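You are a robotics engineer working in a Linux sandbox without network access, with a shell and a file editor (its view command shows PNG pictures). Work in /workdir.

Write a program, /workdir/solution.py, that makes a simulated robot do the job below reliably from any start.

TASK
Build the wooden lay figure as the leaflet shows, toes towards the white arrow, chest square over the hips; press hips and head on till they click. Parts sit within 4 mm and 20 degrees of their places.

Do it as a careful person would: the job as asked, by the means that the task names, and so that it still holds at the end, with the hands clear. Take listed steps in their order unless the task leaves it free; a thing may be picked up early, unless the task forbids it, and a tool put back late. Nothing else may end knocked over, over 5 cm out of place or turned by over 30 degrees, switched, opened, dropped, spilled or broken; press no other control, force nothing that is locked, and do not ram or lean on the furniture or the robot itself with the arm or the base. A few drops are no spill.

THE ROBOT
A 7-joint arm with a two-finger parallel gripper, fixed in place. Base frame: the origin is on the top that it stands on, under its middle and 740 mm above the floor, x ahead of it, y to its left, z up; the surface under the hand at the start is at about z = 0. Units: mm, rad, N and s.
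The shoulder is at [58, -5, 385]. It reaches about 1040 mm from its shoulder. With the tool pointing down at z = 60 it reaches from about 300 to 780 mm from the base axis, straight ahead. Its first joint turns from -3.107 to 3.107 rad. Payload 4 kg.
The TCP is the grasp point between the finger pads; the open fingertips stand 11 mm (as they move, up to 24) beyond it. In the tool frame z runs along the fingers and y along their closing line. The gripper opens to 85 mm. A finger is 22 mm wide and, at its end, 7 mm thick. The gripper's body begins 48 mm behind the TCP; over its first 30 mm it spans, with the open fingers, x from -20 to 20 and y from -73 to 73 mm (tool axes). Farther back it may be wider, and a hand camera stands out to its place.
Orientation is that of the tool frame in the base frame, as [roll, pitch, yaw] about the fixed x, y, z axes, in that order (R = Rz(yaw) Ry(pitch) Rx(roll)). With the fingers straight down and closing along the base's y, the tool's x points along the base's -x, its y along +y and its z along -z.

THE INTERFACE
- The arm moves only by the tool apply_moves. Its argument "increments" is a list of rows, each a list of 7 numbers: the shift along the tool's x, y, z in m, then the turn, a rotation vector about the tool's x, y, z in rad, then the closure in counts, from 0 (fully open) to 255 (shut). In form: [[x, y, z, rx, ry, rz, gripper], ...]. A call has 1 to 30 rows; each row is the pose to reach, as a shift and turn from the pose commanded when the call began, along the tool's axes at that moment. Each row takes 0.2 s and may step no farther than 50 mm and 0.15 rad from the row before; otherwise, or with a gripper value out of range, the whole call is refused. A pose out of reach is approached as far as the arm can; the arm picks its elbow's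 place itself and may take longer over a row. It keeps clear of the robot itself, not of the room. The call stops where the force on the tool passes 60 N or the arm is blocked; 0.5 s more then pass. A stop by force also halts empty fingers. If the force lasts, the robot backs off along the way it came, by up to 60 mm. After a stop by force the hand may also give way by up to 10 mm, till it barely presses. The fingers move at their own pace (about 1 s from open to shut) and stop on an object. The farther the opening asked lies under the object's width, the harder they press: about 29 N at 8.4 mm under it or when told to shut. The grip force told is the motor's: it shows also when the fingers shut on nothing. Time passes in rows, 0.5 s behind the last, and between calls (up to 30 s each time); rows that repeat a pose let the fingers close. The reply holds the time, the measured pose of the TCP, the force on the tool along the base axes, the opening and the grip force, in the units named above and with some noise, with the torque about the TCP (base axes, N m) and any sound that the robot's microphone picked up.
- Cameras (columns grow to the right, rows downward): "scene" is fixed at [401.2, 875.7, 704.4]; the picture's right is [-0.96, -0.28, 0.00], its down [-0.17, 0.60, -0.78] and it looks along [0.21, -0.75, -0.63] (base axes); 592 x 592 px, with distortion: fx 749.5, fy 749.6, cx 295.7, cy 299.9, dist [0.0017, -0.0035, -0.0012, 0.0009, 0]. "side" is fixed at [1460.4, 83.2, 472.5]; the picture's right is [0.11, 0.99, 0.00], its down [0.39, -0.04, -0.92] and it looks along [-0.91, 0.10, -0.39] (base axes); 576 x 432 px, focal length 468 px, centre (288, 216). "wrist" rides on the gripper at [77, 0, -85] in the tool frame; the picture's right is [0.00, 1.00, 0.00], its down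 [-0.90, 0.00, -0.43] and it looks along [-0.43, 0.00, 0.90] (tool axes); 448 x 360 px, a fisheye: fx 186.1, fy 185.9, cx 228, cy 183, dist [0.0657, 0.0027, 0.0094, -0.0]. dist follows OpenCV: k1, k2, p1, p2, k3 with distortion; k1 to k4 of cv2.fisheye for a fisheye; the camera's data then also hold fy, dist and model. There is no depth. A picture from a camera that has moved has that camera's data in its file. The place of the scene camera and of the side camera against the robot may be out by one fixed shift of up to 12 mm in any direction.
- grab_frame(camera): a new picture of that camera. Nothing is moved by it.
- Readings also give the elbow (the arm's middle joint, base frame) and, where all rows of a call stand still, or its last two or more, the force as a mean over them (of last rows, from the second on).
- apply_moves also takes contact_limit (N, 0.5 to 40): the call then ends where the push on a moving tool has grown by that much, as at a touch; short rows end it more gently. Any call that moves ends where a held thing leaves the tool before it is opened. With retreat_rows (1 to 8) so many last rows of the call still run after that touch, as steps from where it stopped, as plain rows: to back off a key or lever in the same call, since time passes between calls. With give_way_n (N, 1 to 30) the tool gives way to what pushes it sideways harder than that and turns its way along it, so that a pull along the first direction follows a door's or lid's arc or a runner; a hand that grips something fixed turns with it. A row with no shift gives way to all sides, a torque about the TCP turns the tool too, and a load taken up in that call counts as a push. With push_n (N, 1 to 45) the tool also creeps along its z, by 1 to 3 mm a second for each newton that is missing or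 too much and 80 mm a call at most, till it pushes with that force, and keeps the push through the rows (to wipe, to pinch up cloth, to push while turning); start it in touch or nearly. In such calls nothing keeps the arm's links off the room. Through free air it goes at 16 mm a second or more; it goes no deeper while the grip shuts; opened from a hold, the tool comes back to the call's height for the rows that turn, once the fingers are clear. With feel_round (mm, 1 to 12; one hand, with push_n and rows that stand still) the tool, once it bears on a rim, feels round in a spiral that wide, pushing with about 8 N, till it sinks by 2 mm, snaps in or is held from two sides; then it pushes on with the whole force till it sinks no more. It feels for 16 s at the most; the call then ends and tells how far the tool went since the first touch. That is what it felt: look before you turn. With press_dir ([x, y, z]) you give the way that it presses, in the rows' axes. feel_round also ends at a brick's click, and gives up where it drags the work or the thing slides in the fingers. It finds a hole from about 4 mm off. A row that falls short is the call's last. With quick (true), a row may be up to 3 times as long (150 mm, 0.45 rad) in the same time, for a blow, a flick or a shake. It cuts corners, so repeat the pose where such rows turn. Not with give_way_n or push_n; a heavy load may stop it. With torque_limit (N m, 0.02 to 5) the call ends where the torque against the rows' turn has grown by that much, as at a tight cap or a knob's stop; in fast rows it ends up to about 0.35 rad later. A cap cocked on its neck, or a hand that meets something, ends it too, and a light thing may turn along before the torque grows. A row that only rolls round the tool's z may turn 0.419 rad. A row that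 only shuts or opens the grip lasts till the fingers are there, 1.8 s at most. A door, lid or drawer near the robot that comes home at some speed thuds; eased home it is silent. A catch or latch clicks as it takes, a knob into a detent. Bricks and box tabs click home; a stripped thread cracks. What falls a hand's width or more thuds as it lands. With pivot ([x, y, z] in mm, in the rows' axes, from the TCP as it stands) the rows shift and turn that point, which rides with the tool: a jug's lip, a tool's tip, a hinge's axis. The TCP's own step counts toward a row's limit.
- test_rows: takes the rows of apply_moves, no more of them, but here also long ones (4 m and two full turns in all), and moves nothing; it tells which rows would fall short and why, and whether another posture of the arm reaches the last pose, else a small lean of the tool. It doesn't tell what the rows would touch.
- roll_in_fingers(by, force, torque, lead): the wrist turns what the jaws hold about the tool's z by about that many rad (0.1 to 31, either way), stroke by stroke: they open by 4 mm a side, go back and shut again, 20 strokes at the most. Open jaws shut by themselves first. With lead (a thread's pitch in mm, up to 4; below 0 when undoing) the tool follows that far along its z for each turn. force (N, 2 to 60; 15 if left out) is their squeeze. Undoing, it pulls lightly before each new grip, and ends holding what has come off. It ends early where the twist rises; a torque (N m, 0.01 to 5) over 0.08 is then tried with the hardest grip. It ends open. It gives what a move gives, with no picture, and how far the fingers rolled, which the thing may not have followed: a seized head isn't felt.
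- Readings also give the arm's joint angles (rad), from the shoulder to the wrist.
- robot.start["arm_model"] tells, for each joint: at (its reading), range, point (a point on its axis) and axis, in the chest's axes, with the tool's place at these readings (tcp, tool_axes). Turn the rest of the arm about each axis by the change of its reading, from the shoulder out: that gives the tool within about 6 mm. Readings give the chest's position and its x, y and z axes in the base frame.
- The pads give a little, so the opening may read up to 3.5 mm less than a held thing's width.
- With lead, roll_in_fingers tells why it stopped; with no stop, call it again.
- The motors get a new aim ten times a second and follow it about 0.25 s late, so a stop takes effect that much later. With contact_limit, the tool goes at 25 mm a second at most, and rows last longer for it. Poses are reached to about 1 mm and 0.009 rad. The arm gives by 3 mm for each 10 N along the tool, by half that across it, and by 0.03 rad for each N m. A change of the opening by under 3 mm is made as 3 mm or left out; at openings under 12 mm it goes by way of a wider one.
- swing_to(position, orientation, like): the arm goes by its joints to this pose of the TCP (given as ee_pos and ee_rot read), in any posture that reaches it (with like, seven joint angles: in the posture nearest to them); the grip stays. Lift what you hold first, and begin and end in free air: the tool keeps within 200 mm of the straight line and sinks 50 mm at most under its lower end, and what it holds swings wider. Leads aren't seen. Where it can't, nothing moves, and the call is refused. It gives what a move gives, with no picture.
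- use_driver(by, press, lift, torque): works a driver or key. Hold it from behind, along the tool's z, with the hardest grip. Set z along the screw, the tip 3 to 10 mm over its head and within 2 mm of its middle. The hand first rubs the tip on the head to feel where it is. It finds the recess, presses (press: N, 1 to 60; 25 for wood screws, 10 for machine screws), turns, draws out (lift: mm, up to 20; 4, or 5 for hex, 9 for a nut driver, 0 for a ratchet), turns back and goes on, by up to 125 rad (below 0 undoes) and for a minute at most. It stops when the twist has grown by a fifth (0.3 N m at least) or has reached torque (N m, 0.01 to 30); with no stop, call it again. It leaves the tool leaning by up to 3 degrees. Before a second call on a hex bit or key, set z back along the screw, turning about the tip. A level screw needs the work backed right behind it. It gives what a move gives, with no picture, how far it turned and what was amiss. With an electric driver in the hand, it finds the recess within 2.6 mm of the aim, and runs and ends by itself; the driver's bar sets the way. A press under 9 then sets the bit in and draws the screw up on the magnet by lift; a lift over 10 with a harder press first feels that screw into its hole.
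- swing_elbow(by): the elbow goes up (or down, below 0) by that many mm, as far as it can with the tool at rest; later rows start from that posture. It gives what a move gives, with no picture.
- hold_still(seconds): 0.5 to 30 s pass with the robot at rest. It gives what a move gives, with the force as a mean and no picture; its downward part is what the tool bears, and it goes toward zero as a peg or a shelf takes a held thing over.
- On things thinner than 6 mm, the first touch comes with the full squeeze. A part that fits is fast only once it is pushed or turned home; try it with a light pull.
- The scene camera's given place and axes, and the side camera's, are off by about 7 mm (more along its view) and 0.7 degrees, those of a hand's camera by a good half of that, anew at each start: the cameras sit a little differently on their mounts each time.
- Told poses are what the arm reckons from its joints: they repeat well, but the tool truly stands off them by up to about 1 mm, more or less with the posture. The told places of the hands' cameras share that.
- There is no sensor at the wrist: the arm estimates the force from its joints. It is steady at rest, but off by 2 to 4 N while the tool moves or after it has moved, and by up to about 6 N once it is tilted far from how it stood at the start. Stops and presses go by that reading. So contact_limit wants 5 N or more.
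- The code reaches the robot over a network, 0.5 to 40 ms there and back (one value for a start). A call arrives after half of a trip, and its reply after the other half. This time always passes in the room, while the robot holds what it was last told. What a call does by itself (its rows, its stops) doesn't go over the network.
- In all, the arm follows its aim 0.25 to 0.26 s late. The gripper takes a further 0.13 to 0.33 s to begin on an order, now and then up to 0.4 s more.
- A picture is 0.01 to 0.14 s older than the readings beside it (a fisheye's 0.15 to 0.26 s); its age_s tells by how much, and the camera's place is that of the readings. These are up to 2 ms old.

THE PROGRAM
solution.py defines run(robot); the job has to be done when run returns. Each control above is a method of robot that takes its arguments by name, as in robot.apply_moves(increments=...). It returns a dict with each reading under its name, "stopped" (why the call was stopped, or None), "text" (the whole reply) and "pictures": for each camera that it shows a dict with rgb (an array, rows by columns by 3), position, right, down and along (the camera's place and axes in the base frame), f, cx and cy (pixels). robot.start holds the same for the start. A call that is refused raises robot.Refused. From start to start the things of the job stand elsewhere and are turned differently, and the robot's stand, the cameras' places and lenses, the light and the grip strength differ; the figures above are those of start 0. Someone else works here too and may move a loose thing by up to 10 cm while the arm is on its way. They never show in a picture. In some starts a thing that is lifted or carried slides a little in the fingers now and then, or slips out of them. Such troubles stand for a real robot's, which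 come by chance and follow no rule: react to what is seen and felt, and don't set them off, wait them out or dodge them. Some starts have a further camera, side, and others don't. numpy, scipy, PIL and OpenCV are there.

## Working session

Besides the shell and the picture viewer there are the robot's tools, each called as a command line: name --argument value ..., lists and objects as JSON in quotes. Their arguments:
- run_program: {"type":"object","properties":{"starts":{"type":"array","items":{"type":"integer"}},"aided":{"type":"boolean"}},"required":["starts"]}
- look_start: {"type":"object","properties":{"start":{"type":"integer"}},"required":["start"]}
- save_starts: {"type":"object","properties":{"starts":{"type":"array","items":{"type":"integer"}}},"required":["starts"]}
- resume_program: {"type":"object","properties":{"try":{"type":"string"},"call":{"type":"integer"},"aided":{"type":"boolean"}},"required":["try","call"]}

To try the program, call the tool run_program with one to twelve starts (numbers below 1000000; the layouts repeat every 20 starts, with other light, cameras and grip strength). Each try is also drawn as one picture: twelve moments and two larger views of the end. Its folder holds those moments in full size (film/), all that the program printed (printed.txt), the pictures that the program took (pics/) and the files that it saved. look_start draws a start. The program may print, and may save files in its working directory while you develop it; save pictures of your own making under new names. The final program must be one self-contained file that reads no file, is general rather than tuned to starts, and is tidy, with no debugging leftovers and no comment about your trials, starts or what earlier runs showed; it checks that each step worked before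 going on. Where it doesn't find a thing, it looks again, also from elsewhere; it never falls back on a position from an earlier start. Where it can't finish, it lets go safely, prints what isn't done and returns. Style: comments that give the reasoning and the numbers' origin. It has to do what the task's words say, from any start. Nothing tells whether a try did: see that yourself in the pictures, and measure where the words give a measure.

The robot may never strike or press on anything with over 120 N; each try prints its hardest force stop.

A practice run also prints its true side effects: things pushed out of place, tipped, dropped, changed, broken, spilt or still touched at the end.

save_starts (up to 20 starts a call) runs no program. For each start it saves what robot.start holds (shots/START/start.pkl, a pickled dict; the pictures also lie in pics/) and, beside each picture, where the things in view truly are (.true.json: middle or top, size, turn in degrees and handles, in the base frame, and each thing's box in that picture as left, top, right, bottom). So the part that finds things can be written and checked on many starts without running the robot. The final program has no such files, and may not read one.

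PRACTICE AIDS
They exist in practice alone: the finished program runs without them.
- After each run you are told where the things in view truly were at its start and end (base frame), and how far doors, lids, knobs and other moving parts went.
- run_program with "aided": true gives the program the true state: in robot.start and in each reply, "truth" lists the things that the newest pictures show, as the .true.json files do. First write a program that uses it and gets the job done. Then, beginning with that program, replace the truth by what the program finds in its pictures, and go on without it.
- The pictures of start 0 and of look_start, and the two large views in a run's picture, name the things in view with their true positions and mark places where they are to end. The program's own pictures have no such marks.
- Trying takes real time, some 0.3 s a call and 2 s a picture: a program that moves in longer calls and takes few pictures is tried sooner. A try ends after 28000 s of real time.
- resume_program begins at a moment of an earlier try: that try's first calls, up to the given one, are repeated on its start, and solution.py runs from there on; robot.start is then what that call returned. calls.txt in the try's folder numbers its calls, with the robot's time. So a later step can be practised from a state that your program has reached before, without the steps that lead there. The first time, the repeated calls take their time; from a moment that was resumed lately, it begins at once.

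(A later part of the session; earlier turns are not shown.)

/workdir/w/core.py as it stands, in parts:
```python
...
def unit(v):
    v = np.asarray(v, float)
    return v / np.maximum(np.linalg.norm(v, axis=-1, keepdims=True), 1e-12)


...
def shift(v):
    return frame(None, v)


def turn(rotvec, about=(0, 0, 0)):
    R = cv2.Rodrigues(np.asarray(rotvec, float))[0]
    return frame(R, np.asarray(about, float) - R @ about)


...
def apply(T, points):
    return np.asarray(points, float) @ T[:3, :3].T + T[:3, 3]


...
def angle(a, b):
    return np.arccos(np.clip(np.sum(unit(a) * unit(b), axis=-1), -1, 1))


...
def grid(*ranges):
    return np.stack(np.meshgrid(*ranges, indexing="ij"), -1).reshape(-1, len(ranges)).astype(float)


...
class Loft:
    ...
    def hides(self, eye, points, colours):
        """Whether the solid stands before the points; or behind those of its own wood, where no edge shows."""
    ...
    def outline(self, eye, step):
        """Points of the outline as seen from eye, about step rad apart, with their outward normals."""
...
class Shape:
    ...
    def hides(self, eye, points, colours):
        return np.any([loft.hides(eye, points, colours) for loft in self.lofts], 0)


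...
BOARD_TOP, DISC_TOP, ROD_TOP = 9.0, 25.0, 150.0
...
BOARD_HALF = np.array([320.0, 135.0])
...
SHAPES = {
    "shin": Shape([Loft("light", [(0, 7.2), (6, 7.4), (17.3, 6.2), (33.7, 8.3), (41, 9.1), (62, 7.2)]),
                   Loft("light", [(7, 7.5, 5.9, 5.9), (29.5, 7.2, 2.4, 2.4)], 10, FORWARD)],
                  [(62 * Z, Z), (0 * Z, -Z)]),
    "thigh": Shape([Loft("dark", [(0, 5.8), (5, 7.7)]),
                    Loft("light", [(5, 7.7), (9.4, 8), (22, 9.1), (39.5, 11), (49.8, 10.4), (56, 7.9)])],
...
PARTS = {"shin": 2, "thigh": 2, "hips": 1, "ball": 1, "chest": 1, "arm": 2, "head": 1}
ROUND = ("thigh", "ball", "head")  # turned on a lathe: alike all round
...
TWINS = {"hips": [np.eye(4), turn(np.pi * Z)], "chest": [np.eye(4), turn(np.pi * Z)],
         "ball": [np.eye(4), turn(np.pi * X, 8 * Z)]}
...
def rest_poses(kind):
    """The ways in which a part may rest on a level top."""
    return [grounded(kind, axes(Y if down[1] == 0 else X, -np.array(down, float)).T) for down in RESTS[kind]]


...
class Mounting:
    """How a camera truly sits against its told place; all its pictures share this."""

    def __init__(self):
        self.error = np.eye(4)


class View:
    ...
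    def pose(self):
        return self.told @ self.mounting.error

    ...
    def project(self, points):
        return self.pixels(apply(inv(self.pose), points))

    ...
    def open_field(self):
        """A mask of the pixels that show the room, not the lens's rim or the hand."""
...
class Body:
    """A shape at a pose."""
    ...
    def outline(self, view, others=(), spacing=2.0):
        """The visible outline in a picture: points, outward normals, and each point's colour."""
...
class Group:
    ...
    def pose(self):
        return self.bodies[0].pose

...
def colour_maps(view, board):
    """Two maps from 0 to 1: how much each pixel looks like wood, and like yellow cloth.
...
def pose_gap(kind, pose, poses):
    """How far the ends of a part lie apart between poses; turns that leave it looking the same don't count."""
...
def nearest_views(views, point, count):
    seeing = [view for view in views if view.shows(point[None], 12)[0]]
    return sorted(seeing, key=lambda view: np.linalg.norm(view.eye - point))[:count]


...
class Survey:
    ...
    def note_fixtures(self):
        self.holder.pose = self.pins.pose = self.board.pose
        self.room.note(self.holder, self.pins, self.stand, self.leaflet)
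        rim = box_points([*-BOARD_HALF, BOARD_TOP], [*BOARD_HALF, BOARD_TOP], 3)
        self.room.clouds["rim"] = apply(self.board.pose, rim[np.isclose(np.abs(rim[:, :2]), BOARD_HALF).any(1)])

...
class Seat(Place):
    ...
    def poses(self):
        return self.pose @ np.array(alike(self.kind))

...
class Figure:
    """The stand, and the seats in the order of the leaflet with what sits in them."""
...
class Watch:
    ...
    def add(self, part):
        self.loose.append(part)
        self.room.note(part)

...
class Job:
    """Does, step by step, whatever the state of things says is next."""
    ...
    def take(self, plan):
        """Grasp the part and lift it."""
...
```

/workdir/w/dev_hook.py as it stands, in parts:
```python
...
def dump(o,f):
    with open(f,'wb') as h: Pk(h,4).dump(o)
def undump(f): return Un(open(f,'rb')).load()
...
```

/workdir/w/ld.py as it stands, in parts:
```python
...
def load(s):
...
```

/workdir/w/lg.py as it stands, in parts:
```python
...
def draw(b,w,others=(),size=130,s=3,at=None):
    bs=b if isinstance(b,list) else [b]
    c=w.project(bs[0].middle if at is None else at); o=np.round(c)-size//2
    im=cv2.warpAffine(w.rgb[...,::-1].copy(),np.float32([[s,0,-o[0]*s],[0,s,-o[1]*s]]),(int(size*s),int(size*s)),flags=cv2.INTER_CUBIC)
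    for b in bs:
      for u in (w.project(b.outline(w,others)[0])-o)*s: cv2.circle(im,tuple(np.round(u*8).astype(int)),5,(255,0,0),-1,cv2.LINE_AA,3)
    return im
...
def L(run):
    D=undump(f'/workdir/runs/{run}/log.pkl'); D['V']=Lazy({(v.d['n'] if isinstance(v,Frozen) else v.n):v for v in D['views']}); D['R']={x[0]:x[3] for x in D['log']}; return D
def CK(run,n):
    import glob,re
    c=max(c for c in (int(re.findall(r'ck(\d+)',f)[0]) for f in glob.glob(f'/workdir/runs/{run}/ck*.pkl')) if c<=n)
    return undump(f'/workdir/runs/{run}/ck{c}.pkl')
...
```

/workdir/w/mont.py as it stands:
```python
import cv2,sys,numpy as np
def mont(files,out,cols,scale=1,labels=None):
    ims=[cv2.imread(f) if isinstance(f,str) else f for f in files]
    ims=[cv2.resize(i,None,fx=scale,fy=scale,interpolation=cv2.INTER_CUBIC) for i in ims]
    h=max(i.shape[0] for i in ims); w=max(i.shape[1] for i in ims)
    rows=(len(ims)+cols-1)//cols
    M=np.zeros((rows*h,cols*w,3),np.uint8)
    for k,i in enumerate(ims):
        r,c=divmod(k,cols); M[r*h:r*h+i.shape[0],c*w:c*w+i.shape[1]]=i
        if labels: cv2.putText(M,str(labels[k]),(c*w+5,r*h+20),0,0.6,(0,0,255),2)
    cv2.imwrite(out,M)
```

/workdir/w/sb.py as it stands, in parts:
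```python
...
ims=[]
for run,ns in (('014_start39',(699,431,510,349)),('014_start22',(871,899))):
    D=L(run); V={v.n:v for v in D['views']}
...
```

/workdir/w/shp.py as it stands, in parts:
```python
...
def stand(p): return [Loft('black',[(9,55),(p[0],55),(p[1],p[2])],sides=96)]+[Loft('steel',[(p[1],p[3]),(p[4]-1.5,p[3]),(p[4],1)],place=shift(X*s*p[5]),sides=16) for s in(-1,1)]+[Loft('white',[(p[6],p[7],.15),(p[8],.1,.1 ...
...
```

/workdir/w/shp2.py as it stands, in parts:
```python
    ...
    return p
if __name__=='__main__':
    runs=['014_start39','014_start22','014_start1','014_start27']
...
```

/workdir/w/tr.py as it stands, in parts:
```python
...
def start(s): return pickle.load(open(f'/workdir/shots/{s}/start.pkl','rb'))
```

```bash
cd /workdir/w; cat > bench.py <<'E'
from lg import *
import glob,re
RUNS={int(r.split('start')[1])%20:r for r in ['015_start40','015_start41','014_start22','015_start43','015_start44','015_start47','015_start48','014_start30','014_start39']+[os.path.basename(d) for d in glob.glob('/workdir/runs/016_*')]}
def first(run):
    return min(int(re.findall(r'ck(\d+)',f)[0]) for f in glob.glob(f'/workdir/runs/{run}/ck*.pkl'))
def prep(lay):
    run=RUNS[lay]; n=first(run); D=L(run); old=CK(run,n)
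    ns=sorted(k for k in D['V'] if k<=n)
    w=getattr(old,'watch',None); sv=w.survey if w else old.survey
    T={}
    for l in D['log']:
        if l[0]<=n:
            for t in l[3].get('truth') or []:
                k=[k for k in T if k[0]==t['name'] and np.linalg.norm(np.subtract(k[1],t['centre']))<3]
                if not k: T[(t['name'],tuple(t['centre']))]=t
    views=[D['V'][k] for k in ns]
    print(lay,run,n,len(views),[round(float(np.linalg.norm(v.mounting.error[:3,3])),1) for v in views[:3]],len(T))
    dump(dict(views=views,truth=list(T.values()),board=sv.board.pose,stand=sv.stand.pose,leaflet=sv.leaflet.pose,cloth=old.room.clouds['cloth'],error=old.driver.mountings['wrist'].error,reading=old.driver.reading and {k:v for k,v in old.driver.reading.items() if k!='pictures'},
      parts=[(p.kind,p.pose) for p in (w.loose if w else old.loose)]),f'/workdir/w/bench/{lay}.pkl')
class Rb:
    def __init__(s,st): s.start=st
def world(lay,parts=True):
    B=undump(f'/workdir/w/bench/{lay}.pkl'); st=pickle.load(open(f'/workdir/shots/{lay}/start.pkl','rb'))
    job=Job(Rb(st)); w=job.watch; sv=w.survey
    job.driver.reading=B['reading']; job.driver.mountings['wrist'].error=B['error']
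    for v in B['views']:
        if v.width is not None: v.mounting=job.driver.mountings['wrist']
    sv.board=job.room.board=Body('board',B['board']); sv.stand=job.room.stand=Body('stand',B['stand']); sv.leaflet=Body('leaflet',B['leaflet'])
    sv.note_fixtures(); job.room.clouds['cloth']=B['cloth']; w.figure=Figure(sv.stand)
    if parts:
        f=f'/workdir/w/bench/p{lay}.pkl'
        for k,p in (pickle.load(open(f,'rb')) if os.path.exists(f) else B['parts']): w.add(Body(k,p))
    B['V']=[v for v in B['views'] if v.width is not None][3:]
    return job,B
def judge(parts,truth):
    out=[]; T=[t for t in truth if t['name'].startswith('figure ') and 'stand' not in t['name']]; used=set()
    for b in parts:
        c=[t for t in T if t['name'].endswith(b.kind)]
        tt=min(c,key=lambda t:np.linalg.norm(t['centre']-b.middle))
        e=np.linalg.norm(b.middle-tt['centre']); dt=np.degrees(angle(b.pose[:3,2],Z))-tt['tilt']
        if b.kind=='ball': dt=min(abs(dt),abs(180-np.degrees(angle(b.pose[:3,2],Z))-tt['tilt']))
        if e<15: used.add(id(tt))
        if e>2.5 or abs(dt)>4 or getattr(b,'match',1)<.85: out.append('%s%s e%.1f dt%d m%.2f'%('FALSE ' if e>15 else '',b.kind,e,dt,getattr(b,'match',1)))
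    return out+['MISS %s %s t%d'%(t['name'][7:],t['centre'],t['tilt']) for t in T if id(t) not in used]
if __name__=='__main__':
    os.makedirs('bench',exist_ok=True)
    for lay in sorted(RUNS):
        try: prep(lay); job,B=world(lay); print('   ',judge(job.watch.loose,B['truth']))
        except Exception as e: print(lay,'ERR',repr(e))
E
python bench.py
```

```text
0 015_start40 63 18 [3.8, 0.0, 3.8] 17
    []
1 015_start41 62 18 [4.2, 0.0, 4.2] 17
    []
2 014_start22 65 18 [8.9, 0.0, 8.9] 17
    ['head e1.5 dt4 m1.00', 'ball e1.7 dt4 m1.00']
3 015_start43 61 18 [6.2, 0.0, 6.2] 17
    []
4 015_start44 62 18 [7.5, 0.0, 7.5] 17
    ['ball e0.8 dt4 m1.00', 'MISS arm [475.0, 371.0, 13.0] t89']
5 016_start25 60 18 [5.8, 0.0, 5.8] 17
    ['ball e1.4 dt5 m1.00']
6 016_start26 61 18 [4.3, 0.0, 4.3] 17
    []
7 015_start47 62 18 [3.7, 0.0, 3.7] 17
    ['FALSE ball e624.5 dt57 m1.00', 'MISS waist ball [564.0, 32.0, 8.0] t0', 'MISS chest [581.0, 334.0, 34.0] t0']
8 015_start48 61 18 [6.5, 0.0, 6.5] 17
    ['ball e0.6 dt6 m1.00']
9 016_start29 63 18 [1.9, 0.0, 1.9] 17
    []
10 014_start30 61 18 [7.2, 0.0, 7.2] 17
    []
11 016_start31 65 18 [7.0, 0.0, 7.0] 17
    []
12 016_start52 61 18 [1.9, 0.0, 1.9] 17
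    ['FALSE head e584.9 dt8 m1.00', 'MISS arm [477.0, 424.0, 13.0] t97', 'MISS hips [650.0, -154.0, 15.0] t105', 'MISS head [343.0, 384.0, 12.0] t76']
13 016_start33 62 18 [5.0, 0.0, 5.0] 17
    ['arm e14.1 dt0 m1.00']
14 016_start34 61 18 [2.2, 0.0, 2.2] 17
    []
15 016_start35 62 18 [7.5, 0.0, 7.5] 17
    []
16 016_start36 65 18 [5.4, 0.0, 5.4] 17
    ['arm e2.8 dt-4 m1.00']
17 016_start37 62 18 [3.1, 0.0, 3.1] 17
    []
18 016_start38 62 18 [5.3, 0.0, 5.3] 21
    []
19 014_start39 59 18 [4.3, 0.0, 4.3] 17
    ['hips e3.2 dt4 m1.00', 'head e1.1 dt4 m1.00']
```

```bash
cd /workdir/w; cat > t3.py <<'E'
from bench import *
ims=[]
for lay,pts in ((7,[[564,32,8],[581,334,34]]),(12,[[477,424,13],[650,-154,15],[343,384,12]]),(13,[[513,354,11]]),(4,[[475,371,13]])):
    job,B=world(lay)
    for p in pts:
        p=np.array(p,float); vs=nearest_views(B['V'],p,3)
        for v in vs:
            ims.append(draw(job.watch.loose,v,size=120,s=2,at=p))
            m=colour_maps(v,job.room.board); c=np.round(v.project(p))-60
            ims.append(cv2.warpAffine(np.uint8(np.dstack([m[...,0],m[...,0],np.maximum(m[...,0],m[...,1])])*255),np.float32([[2,0,-c[0]*2],[0,2,-c[1]*2]]),(240,240)))
mont(ims,'a.png',6)
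E
python t3.py
```

```text
(no output)
```

View /workdir/w/a.png

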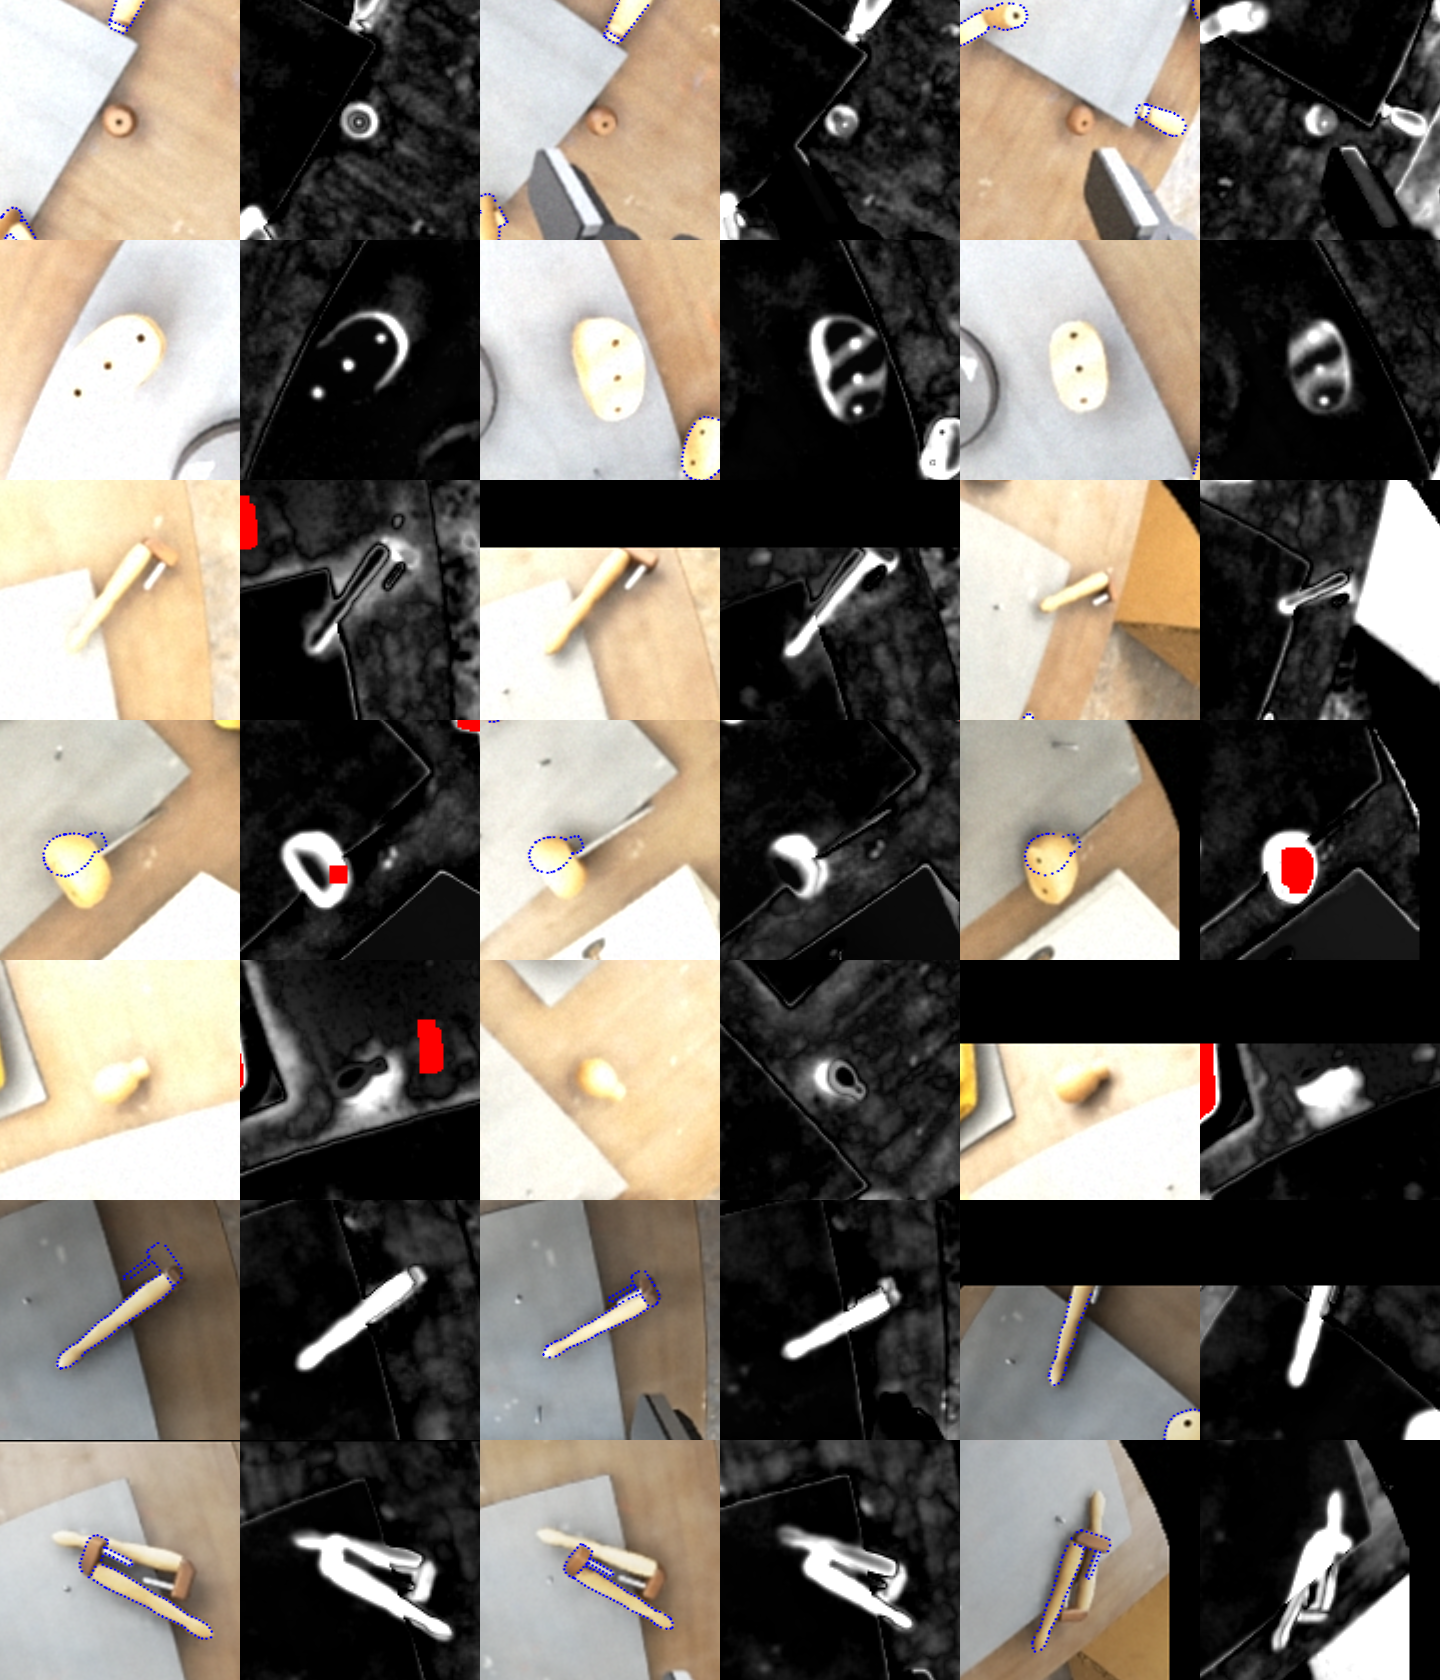

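```bash
cd /workdir/w; grep -h found ../runs/016_start52/notes.txt ../runs/016_start33/notes.txt; grep found ../runs/015_start47/notes.txt | head -12; cat > t4.py <<'E'
from bench import *
def enclosed(view,levels=(1.6,2.4,3.6,5.4)):
    lab=cv2.GaussianBlur(view.lab,(0,0),0.8)
    gx,gy=cv2.Sobel(lab,-1,1,0,ksize=1),cv2.Sobel(lab,-1,0,1,ksize=1)
    slope=np.sqrt((gx**2+gy**2).sum(2))
    noise=np.median(slope[view.open_field()])
    out=0
    for l in levels:
        n,lab_,st,_=cv2.connectedComponentsWithStats(np.uint8(slope<l*noise),connectivity=4)
        big=st[:,4]>2500; big[0]=False
        m=np.uint8(~big[lab_])
        m=cv2.erode(m,cv2.getStructuringElement(cv2.MORPH_ELLIPSE,(7,7)))
        m=cv2.dilate(m,cv2.getStructuringElement(cv2.MORPH_ELLIPSE,(3,3)))
        out=out+m/len(levels)
    return out,slope/noise,noise
if __name__=='__main__':
  ims=[]
  for lay,pts in ((7,[[564,32,8],[581,334,34]]),(12,[[477,424,13],[650,-154,15],[343,384,12]]),(13,[[513,354,11]]),(4,[[475,371,13]])):
    job,B=world(lay)
    for p in pts:
        p=np.array(p,float); vs=nearest_views(B['V'],p,4)
        for v in vs:
            e,s,n=enclosed(v); c=np.round(v.project(p))-60; print(round(float(n),2),end=' ')
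            for m in (np.clip(s/8,0,1),e):
              ims.append(cv2.warpAffine(np.uint8(np.dstack([m]*3)*255),np.float32([[1.5,0,-c[0]*1.5],[0,1.5,-c[1]*1.5]]),(180,180)))
        ims+=[ims[-1]*0]*(-len(ims)%8)
  mont(ims,'a.png',8)
E
python t4.py
```

```text
61 found shin 0.96 [779.85  35.3   40.71] [-0.01 -0.02  1.  ]
61 found thigh 0.99 [732.82  -4.41  37.82] [0.01 0.   1.  ]
61 found thigh 0.95 [640.46  -5.17  37.18] [-0.  0.  1.]
61 found ball 1.0 [755.39 -65.09  16.7 ] [-0.01  0.02  1.  ]
61 found chest 0.9 [656.33 193.88  33.9 ] [-0. -0.  1.]
61 found shin 0.86 [220.53 201.63   9.27] [-1.    0.01  0.04]
61 found arm 0.92 [597.8  309.54   7.29] [-0.01 -1.    0.01]
61 found head 0.6 [ 640.46 -119.43   24.96] [0.   1.   0.09]
62 found chest 0.96 [612.83 228.4   34.38] [-0.   -0.02  1.  ]
62 found hips 0.99 [595.3  -62.67  24.21] [-0.05 -1.   -0.04]
62 found shin 0.99 [ 661.73 -133.69   40.61] [-0.   -0.01  1.  ]
62 found shin 0.93 [558.41 -23.1   40.59] [-0.01  0.    1.  ]
62 found thigh 1.0 [ 740.65 -135.99   37.27] [0. 0. 1.]
62 found thigh 0.98 [683.88  64.78  37.21] [-0.  0.  1.]
62 found head 0.97 [317.52 358.55  12.48] [-0.    0.98  0.2 ]
62 found arm 0.96 [266.03 220.59  15.43] [-0.    1.    0.05]
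62 found arm 0.84 [504.32 355.85  21.97] [-0.33 -0.94  0.1 ]
62 found ball 0.81 [870.34 -70.88   8.28] [-0.01  0.03  1.  ]
62 found shin 0.93 [441.42  56.54  39.87] [-0. -0.  1.]
62 found shin 0.98 [362.77 328.53  40.52] [ 0.   -0.01  1.  ]
62 found head 0.97 [485.2  605.34  22.28] [-0.    0.98  0.19]
62 found arm 0.95 [376.99 662.17  16.12] [-0.01  1.    0.03]
62 found arm 0.95 [487.92 553.68  15.93] [0.03 1.   0.01]
62 found hips 0.96 [663.27 173.65  11.85] [ 0.31 -0.93 -0.17]
62 found thigh 0.99 [384.77 460.47  37.91] [-0.01  0.    1.  ]
62 found thigh 0.94 [648.4   72.83  10.35] [0.   0.99 0.1 ]
62 found ball 0.55 [427.3  640.98  30.33] [0.   0.85 0.53]
100 found chest 0.97 [581.17 333.7   34.7 ] [0.01 0.01 1.  ]
905 found arm 0.98 [444.15 118.71  15.8 ] [-0.    1.    0.01]
2.61 2.51 2.7 2.39 2.07 2.33 2.51 2.51 3.36 2.97 2.17 2.08 2.26 2.53 2.08 2.29 3.36 2.75 2.97 2.17 2.03 2.21 1.98 1.55 2.3 2.4 1.42 1.77 
```

View /workdir/w/a.png

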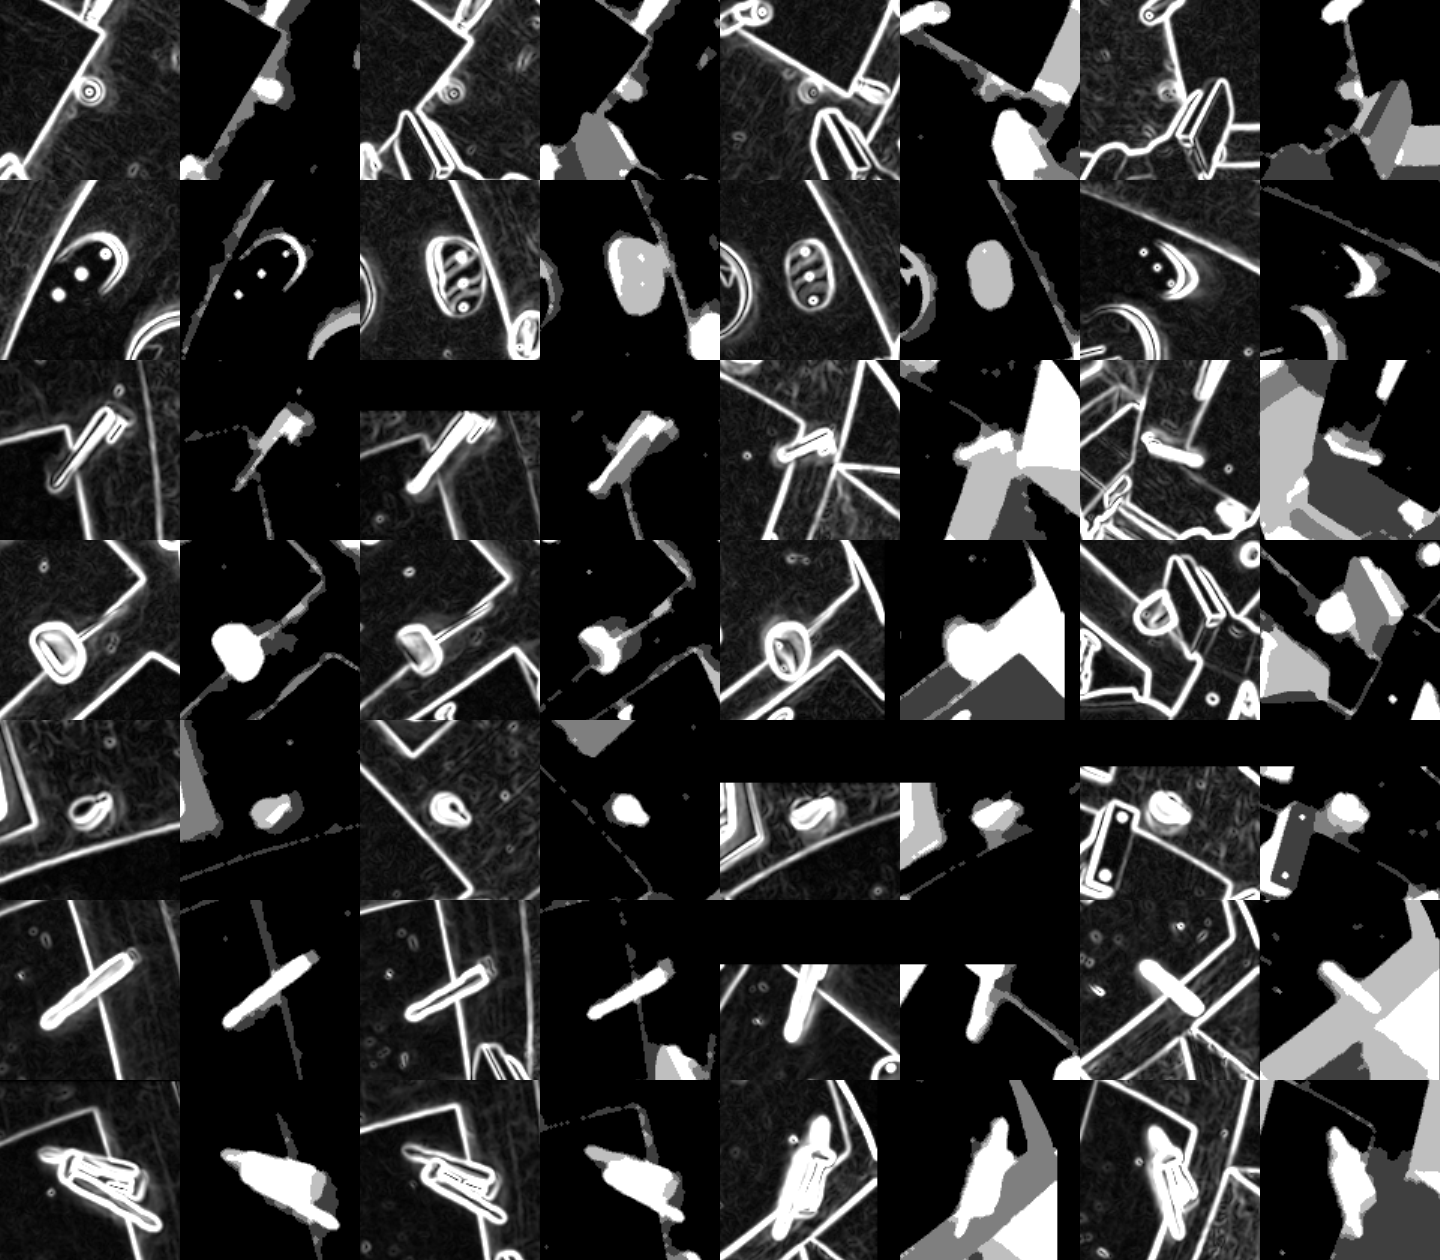

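```bash
cd /workdir/w; cat > t5.py <<'E'
from bench import *
def shape_outline(self, eye, step):
    found=[]
    for loft in list(self.lofts) + list(self.marks):
        points, normals = loft.outline(eye, step)
        free = ~self.hides(eye, points + 0.8 * normals, loft.colour)
        found.append((points[free], normals[free], np.full(free.sum(), loft.colour)))
    return map(np.concatenate, zip(*found))
k=np.arange(300); zz=1-(2*k+1)/300
SIGHTS=np.column_stack([np.sqrt(1-zz**2)*np.cos(2.39996*k),np.sqrt(1-zz**2)*np.sin(2.39996*k),zz])
@functools.lru_cache(maxsize=None)
def outline_table(kind,N=40):
    shape=SHAPES[kind]; out=[]
    for s in SIGHTS:
        p,n,c=shape_outline(shape,shape.middle+280*s,0.006)
        keep=np.flatnonzero((c!='steel')|(np.arange(len(c))%3==0))
        i=keep[np.linspace(0,len(keep)-1,N).astype(int)]
        out.append([p[i],p[i]+0.5*n[i]])
    return np.array(out)
def edge_map(view,blur=0.6,K=4,mx=5,post=0.8):
    lab=cv2.GaussianBlur(view.lab,(0,0),blur)
    slope=np.gradient(lab,axis=1)+1j*np.gradient(lab,axis=0)
    power=(np.abs(slope)**2).sum(2)
    e=(slope**2).sum(2)/(ndimage.maximum_filter(power,mx)+K*np.median(power[view.open_field()]))*view.open_field()
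    e=ndimage.gaussian_filter(e,post) if post else e
    return np.pad(e,60).astype(np.complex64)
def turned_poses(kind):
    out=[]
    for rest in rest_poses(kind):
        upright=abs(rest[2,2])>.9
        full=0.1 if upright and kind in ROUND else np.pi if upright and kind in TWINS else 2*np.pi
        out+=[turn(Z*yaw)@rest for yaw in np.arange(0,full,5/SHAPES[kind].radius)]
    return np.array(out)
def scan(kind,views,maps,room,low,high,NV=4):
    turned,table=turned_poses(kind),outline_table(kind); found=[]
    offs=grid(*[np.arange(-21,22,3)]*2,[0]); mid=Z*15
    for tile in grid(np.arange(low[0]+21,high[0]+21,45),np.arange(low[1]+21,high[1]+21,45),[0]):
        local=tile+offs
        local[:,2]=BOARD_TOP*np.clip(.5+(BOARD_HALF-np.abs(local[:,:2])).min(1)/30,0,1)
        spots=apply(room.board.pose,local); c=spots[len(spots)//2]
        near=nearest_views(views,c,NV); score=0
        if len(near)<2: continue
        for v in near:
            ends=table[((v.eye-c)@turned[:,:3,:3]@SIGHTS.T).argmax(1)]
            uv=v.project(ends@turned[:,None,:3,:3].swapaxes(2,3)+turned[:,None,None,:3,3]+c)
            across=unit(uv[:,1]-uv[:,0])@[1,-1j]
            m=maps[v]; row=[1,m.shape[1]]
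            idx=np.int32(np.round(uv[:,0]+60)@row)[:,None]+np.int32(np.round(v.project(spots+mid)-v.project(c+mid))@row)[:,None]
            score=score+(m.take(idx,mode='clip')@np.complex64(across**2)[...,None])[...,0].real
        score=score/len(near)/40
        best=score.argmax(1)
        for r in np.argsort(-score.max(1))[:12]:
            found.append((score[r,best[r]],shift(spots[best[r]])@turned[r]))
    return np.array([f[0] for f in found]),np.array([f[1] for f in found])
def nms(kind,scores,poses,count):
    out=[]; scores=scores.copy()
    for _ in range(count):
        i=scores.argmax(); out.append((scores[i],poses[i])); scores[pose_gap(kind,poses[i],poses)<0.3*SHAPES[kind].radius]=0
    return out
if __name__=='__main__':
  for lay in map(int,sys.argv[1:]):
    job,B=world(lay); V=B['V']; maps={v:edge_map(v) for v in V}; T=[t for t in B['truth'] if t['name'].startswith('figure ')]
    for kind in PARTS:
        t=time.time(); sc,ps=scan(kind,V,maps,job.room,(-440,-225),(440,230)); t=time.time()-t
        o=[]
        for s,p in nms(kind,sc,ps,10):
            m=apply(p,SHAPES[kind].middle); tt=min(T,key=lambda t:np.linalg.norm(t['centre']-m)); e=np.linalg.norm(tt['centre']-m)
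            o.append('%d%s'%(100*s,('*%d'%e if tt['name'].endswith(kind) else tt['name'][-4:-2]) if e<30 else ''))
        print(lay,kind,'%.1fs'%t,' '.join(o))
E
python t5.py 7 12 > o1.txt & python t5.py 4 13 > o2.txt; wait; cat o1.txt o2.txt
```

```text
7 shin 85.0s 36*1 32*2 30*11 29 29*3 29*21 29*20 28*8 28*19 27
7 thigh 5.1s 41*0 35*2 32sh 31sh 30 28*8 27*2 27 26 26
7 hips 26.2s 33*1 30*7 22 22 22 21 21 21 21 20
7 ball 29.4s 34*0 34he 29hi 29*5 29he 29*5 28*6 28he 28*5 27he
7 chest 33.2s 30*0 25hi 24hi 24 22*3 22hi 22hi 22*3 22 22
7 arm 37.9s 40*1 35*1 31*17 29*19 28 28 28*14 27 27 27*9
7 head 29.5s 45*1 42*1 33*1 32*4 31*9 30*5 29*4 29*9 29*9 28hi
12 shin 41.6s 43*1 40*1 28 a 27 a 26*2 26*18 26 26 a 26*18 25
12 thigh 6.3s 54*1 38*0 33sh 32 a 29sh 28 a 27 27 a 27 27*1
12 hips 24.8s 32*0 30 24 23*11 22*10 20 20 20 19he 18
12 ball 3.0s 67*1 50*6 49*6 48*6 39*5 38*6 37*5 30he 26 25he
12 chest 10.2s 43*1 25*4 23 23 23 22 22 22 22 22
12 arm 14.6s 41*1 41*16 34*13 31*17 29*7 28 28 28*16 27*9 26
12 head 3.4s 39*1 28*3 27 25 25*3 25 24sh 24hi 23 23 a
4 shin 83.9s 41*2 40*2 32 30 30 29 a 29*7 27 27*21 26*23
4 thigh 5.0s 49*2 36*3 31 a 30 a 30 30sh 28 28sh 27sh 27*5
4 hips 25.8s 42*0 29 26*9 26*8 22 22 21 20 20 20
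4 ball 22.3s 40*2 39*2 39*2 33he 30he 28he 28he 28 27he 26he
4 chest 40.0s 50*2 26*2 25*1 24*9 21 21 21 21 21hi 20*12
4 arm 33.3s 39*16 32*2 31*7 30 30 29*16 28*7 27*23 27 26*16
4 head 35.8s 44*2 32*1 28*4 28*8 27*2 27*10 26 25ba 25 25 a
13 shin 41.6s 42*1 35*0 27 27*4 27*11 26*8 26*2 25*17 25*9 25*16
13 thigh 6.0s 48*2 44*1 31*1 30 26*4 26 26sh 24 23 22
13 hips 24.3s 34*4 31 24 24 22*11 21 21 20*8 20 18
13 ball 3.0s 34he 33he 32*7 32*1 31*7 30he 29*5 28he 28*5 28
13 chest 10.0s 55*2 29*4 26*4 23*6 22*10 22*10 21*5 21*9 21*7 20
13 arm 14.5s 31*3 31*10 29*9 28*11 26*16 26*16 26*16 26 25 25
13 head 4.1s 50*2 34*2 30*4 30 29 29*11 28 27hi 27*1 26*8
```

```bash
cd /workdir/w; export OMP_NUM_THREADS=1 OPENBLAS_NUM_THREADS=1; cat > t6.py <<'E'
from t5 import *
import cProfile,pstats
job,B=world(7); V=B['V']; maps={v:edge_map(v) for v in V}
for kind in PARTS:
    t=time.time(); outline_table(kind); print(kind,len(turned_poses(kind)),round(time.time()-t,1),end='; ')
pr=cProfile.Profile(); pr.enable(); scan('arm',V,maps,job.room,(-440,-225),(440,230)); pr.disable(); pstats.Stats(pr).sort_stats('tottime').print_stats(6)
E
python t6.py | cut -c1-150; env | grep -i thread; nproc
```

```text
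shin 141 0.2; thigh 39 0.2; hips 107 0.3; ball 18 0.1; chest 96 0.1; arm 138 0.5; head 29 0.1;          514289 function calls in 5.500 seconds

   Ordered by: internal time
   List reduced from 117 to 6 due to restriction <6>

   ncalls  tottime  percall  cumtime  percall filename:lineno(function)
      877    2.490    0.003    2.490    0.003 {method 'take' of 'numpy.ndarray' objects}
        1    1.540    1.540    5.500    5.500 /workdir/w/t5.py:34(scan)
     5711    0.419    0.000    0.716    0.000 <string>:474(pixels)
    28594    0.270    0.000    0.270    0.000 {method 'reduce' of 'numpy.ufunc' objects}
    12095    0.144    0.000    0.147    0.000 <string>:49(apply)


OPENBLAS_NUM_THREADS=1
OMP_NUM_THREADS=1
1
```

```bash
cd /workdir/w; export OMP_NUM_THREADS=1 OPENBLAS_NUM_THREADS=1; cat > t7.py <<'E'
from t5 import *
def edge_maps(view,blur=0.6,K=4,mx=5,dil=3,cut=0.0,post=0):
    lab=cv2.GaussianBlur(view.lab,(0,0),blur)
    slope=np.gradient(lab,axis=1)+1j*np.gradient(lab,axis=0)
    power=(np.abs(slope)**2).sum(2)
    e=np.pad((slope**2).sum(2)/(ndimage.maximum_filter(power,mx)+K*np.median(power[view.open_field()]))*view.open_field(),60)
    m=np.array([np.maximum((e*np.exp(-2j*np.pi*k/12)).real-cut*np.abs(e),0)/(1-cut) for k in range(12)])
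    m=ndimage.maximum_filter(m,(1,dil,dil))
    if post: m=ndimage.gaussian_filter(m,(0,post,post))
    return np.uint8(250*m)
def scan(kind,views,maps,room,low,high,NV=4):
    turned,table=turned_poses(kind),outline_table(kind); found=[]
    offs=grid(*[np.arange(-21,22,3)]*2,[0]); mid=Z*15
    for tile in grid(np.arange(low[0]+21,high[0]+21,45),np.arange(low[1]+21,high[1]+21,45),[0]):
        local=tile+offs
        local[:,2]=BOARD_TOP*np.clip(.5+(BOARD_HALF-np.abs(local[:,:2])).min(1)/30,0,1)
        spots=apply(room.board.pose,local); c=spots[len(spots)//2]
        near=nearest_views(views,c,NV); score=0
        if len(near)<2: continue
        for v in near:
            ends=table[((v.eye-c)@turned[:,:3,:3]@SIGHTS.T).argmax(1)]
            uv=v.project(ends@turned[:,None,:3,:3].swapaxes(2,3)+turned[:,None,None,:3,3]+c)
            way=np.round(np.angle((uv[:,1]-uv[:,0])@[1,1j])*12/np.pi)%12
            m=maps[v]; row=[1,m.shape[2]]
            idx=np.int32(np.round(uv[:,0]+60)@row+way*m[0].size)[...,None]+np.int32(np.round(v.project(spots+mid)-v.project(c+mid))@row)
            score=score+m.take(idx,mode='clip').sum(1,dtype=np.int32)
        score=score/len(near)/40/250
        best=score.argmax(1)
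        for r in np.argsort(-score.max(1))[:12]:
            found.append((score[r,best[r]],shift(spots[best[r]])@turned[r]))
    return np.array([f[0] for f in found]),np.array([f[1] for f in found])
def margins(lays,**kw):
    out=[]; NV=kw.pop('NV',4); t=time.time()
    for lay in lays:
        job,B=world(lay); V=B['V']; maps={v:edge_maps(v,**kw) for v in V}; T=[t for t in B['truth'] if t['name'].startswith('figure ') and 'stand' not in t['name']]
        C=np.array([t['centre'] for t in T])
        for kind in PARTS:
            sc,ps=scan(kind,V,maps,job.room,(-440,-225),(440,230),NV)
            m=ps[:,:3,:3]@SHAPES[kind].middle+ps[:,:3,3]; d=np.linalg.norm(m[:,None]-C,axis=2)
            false=sc[d.min(1)>30].max()
            for i,tt in enumerate(T):
                if tt['name'].endswith(kind):
                    s=sc[d[:,i]<(18 if kind=='arm' else 7)].max(initial=0); out.append((s/false,s,lay,kind))
    out.sort(); print(kw,NV,'%.0fs'%(time.time()-t),'med %.2f'%np.median([o[0] for o in out]),' '.join('%.2f(%d) %d%s'%(o[0],100*o[1],o[2],o[3]) for o in out[:6]),flush=True)
if __name__=='__main__':
    for kw in eval(sys.argv[1]): margins((7,12,4,13),**kw)
E
python t7.py "[{},dict(cut=.5),dict(cut=.5,K=8),dict(cut=.5,K=2),dict(cut=.5,NV=3)]" > o1.txt & python t7.py "[dict(cut=.7),dict(cut=.5,blur=.3),dict(cut=.5,mx=3),dict(cut=.5,dil=1,post=.7),dict(cut=.5,NV=6)]" > o2.txt; wait; cat o1.txt o2.txt
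```

```text
{} 4 60s med 1.25 1.06(59) 12hips 1.07(54) 7ball 1.08(64) 13hips 1.08(55) 12arm 1.11(56) 13ball 1.11(60) 13arm
{'cut': 0.5} 4 60s med 1.32 1.09(55) 12hips 1.09(51) 12arm 1.13(61) 13hips 1.19(57) 13arm 1.19(62) 7thigh 1.20(52) 7ball
{'cut': 0.5, 'K': 8} 4 58s med 1.35 1.08(49) 12arm 1.09(54) 12hips 1.14(61) 13hips 1.17(48) 7ball 1.18(49) 13ball 1.19(47) 7chest
{'cut': 0.5, 'K': 2} 4 59s med 1.32 1.08(56) 12hips 1.09(52) 12arm 1.12(62) 13hips 1.15(58) 13arm 1.16(60) 7shin 1.18(63) 7thigh
{'cut': 0.5} 3 48s med 1.32 1.05(54) 12arm 1.11(56) 12thigh 1.12(59) 7hips 1.16(61) 7shin 1.16(61) 7shin 1.16(56) 4thigh
{'cut': 0.7} 4 61s med 1.36 1.08(47) 12arm 1.11(52) 12hips 1.16(59) 13hips 1.19(58) 7thigh 1.20(55) 4arm 1.22(47) 7chest
{'cut': 0.5, 'blur': 0.3} 4 60s med 1.32 1.09(51) 12arm 1.09(54) 12hips 1.14(61) 13hips 1.18(57) 13arm 1.19(50) 13ball 1.20(51) 7ball
{'cut': 0.5, 'mx': 3} 4 60s med 1.32 1.08(59) 12hips 1.08(57) 12arm 1.13(66) 13hips 1.17(60) 13arm 1.20(66) 7thigh 1.21(65) 4arm
{'cut': 0.5, 'dil': 1, 'post': 0.7} 4 61s med 1.33 0.98(28) 12arm 1.03(33) 7thigh 1.05(32) 4arm 1.06(29) 12hips 1.08(33) 13hips 1.09(31) 13arm
{'cut': 0.5} 6 77s med 1.39 0.97(41) 7ball 1.02(53) 4shin 1.03(51) 13arm 1.03(42) 13ball 1.06(46) 12arm 1.07(50) 4arm
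```

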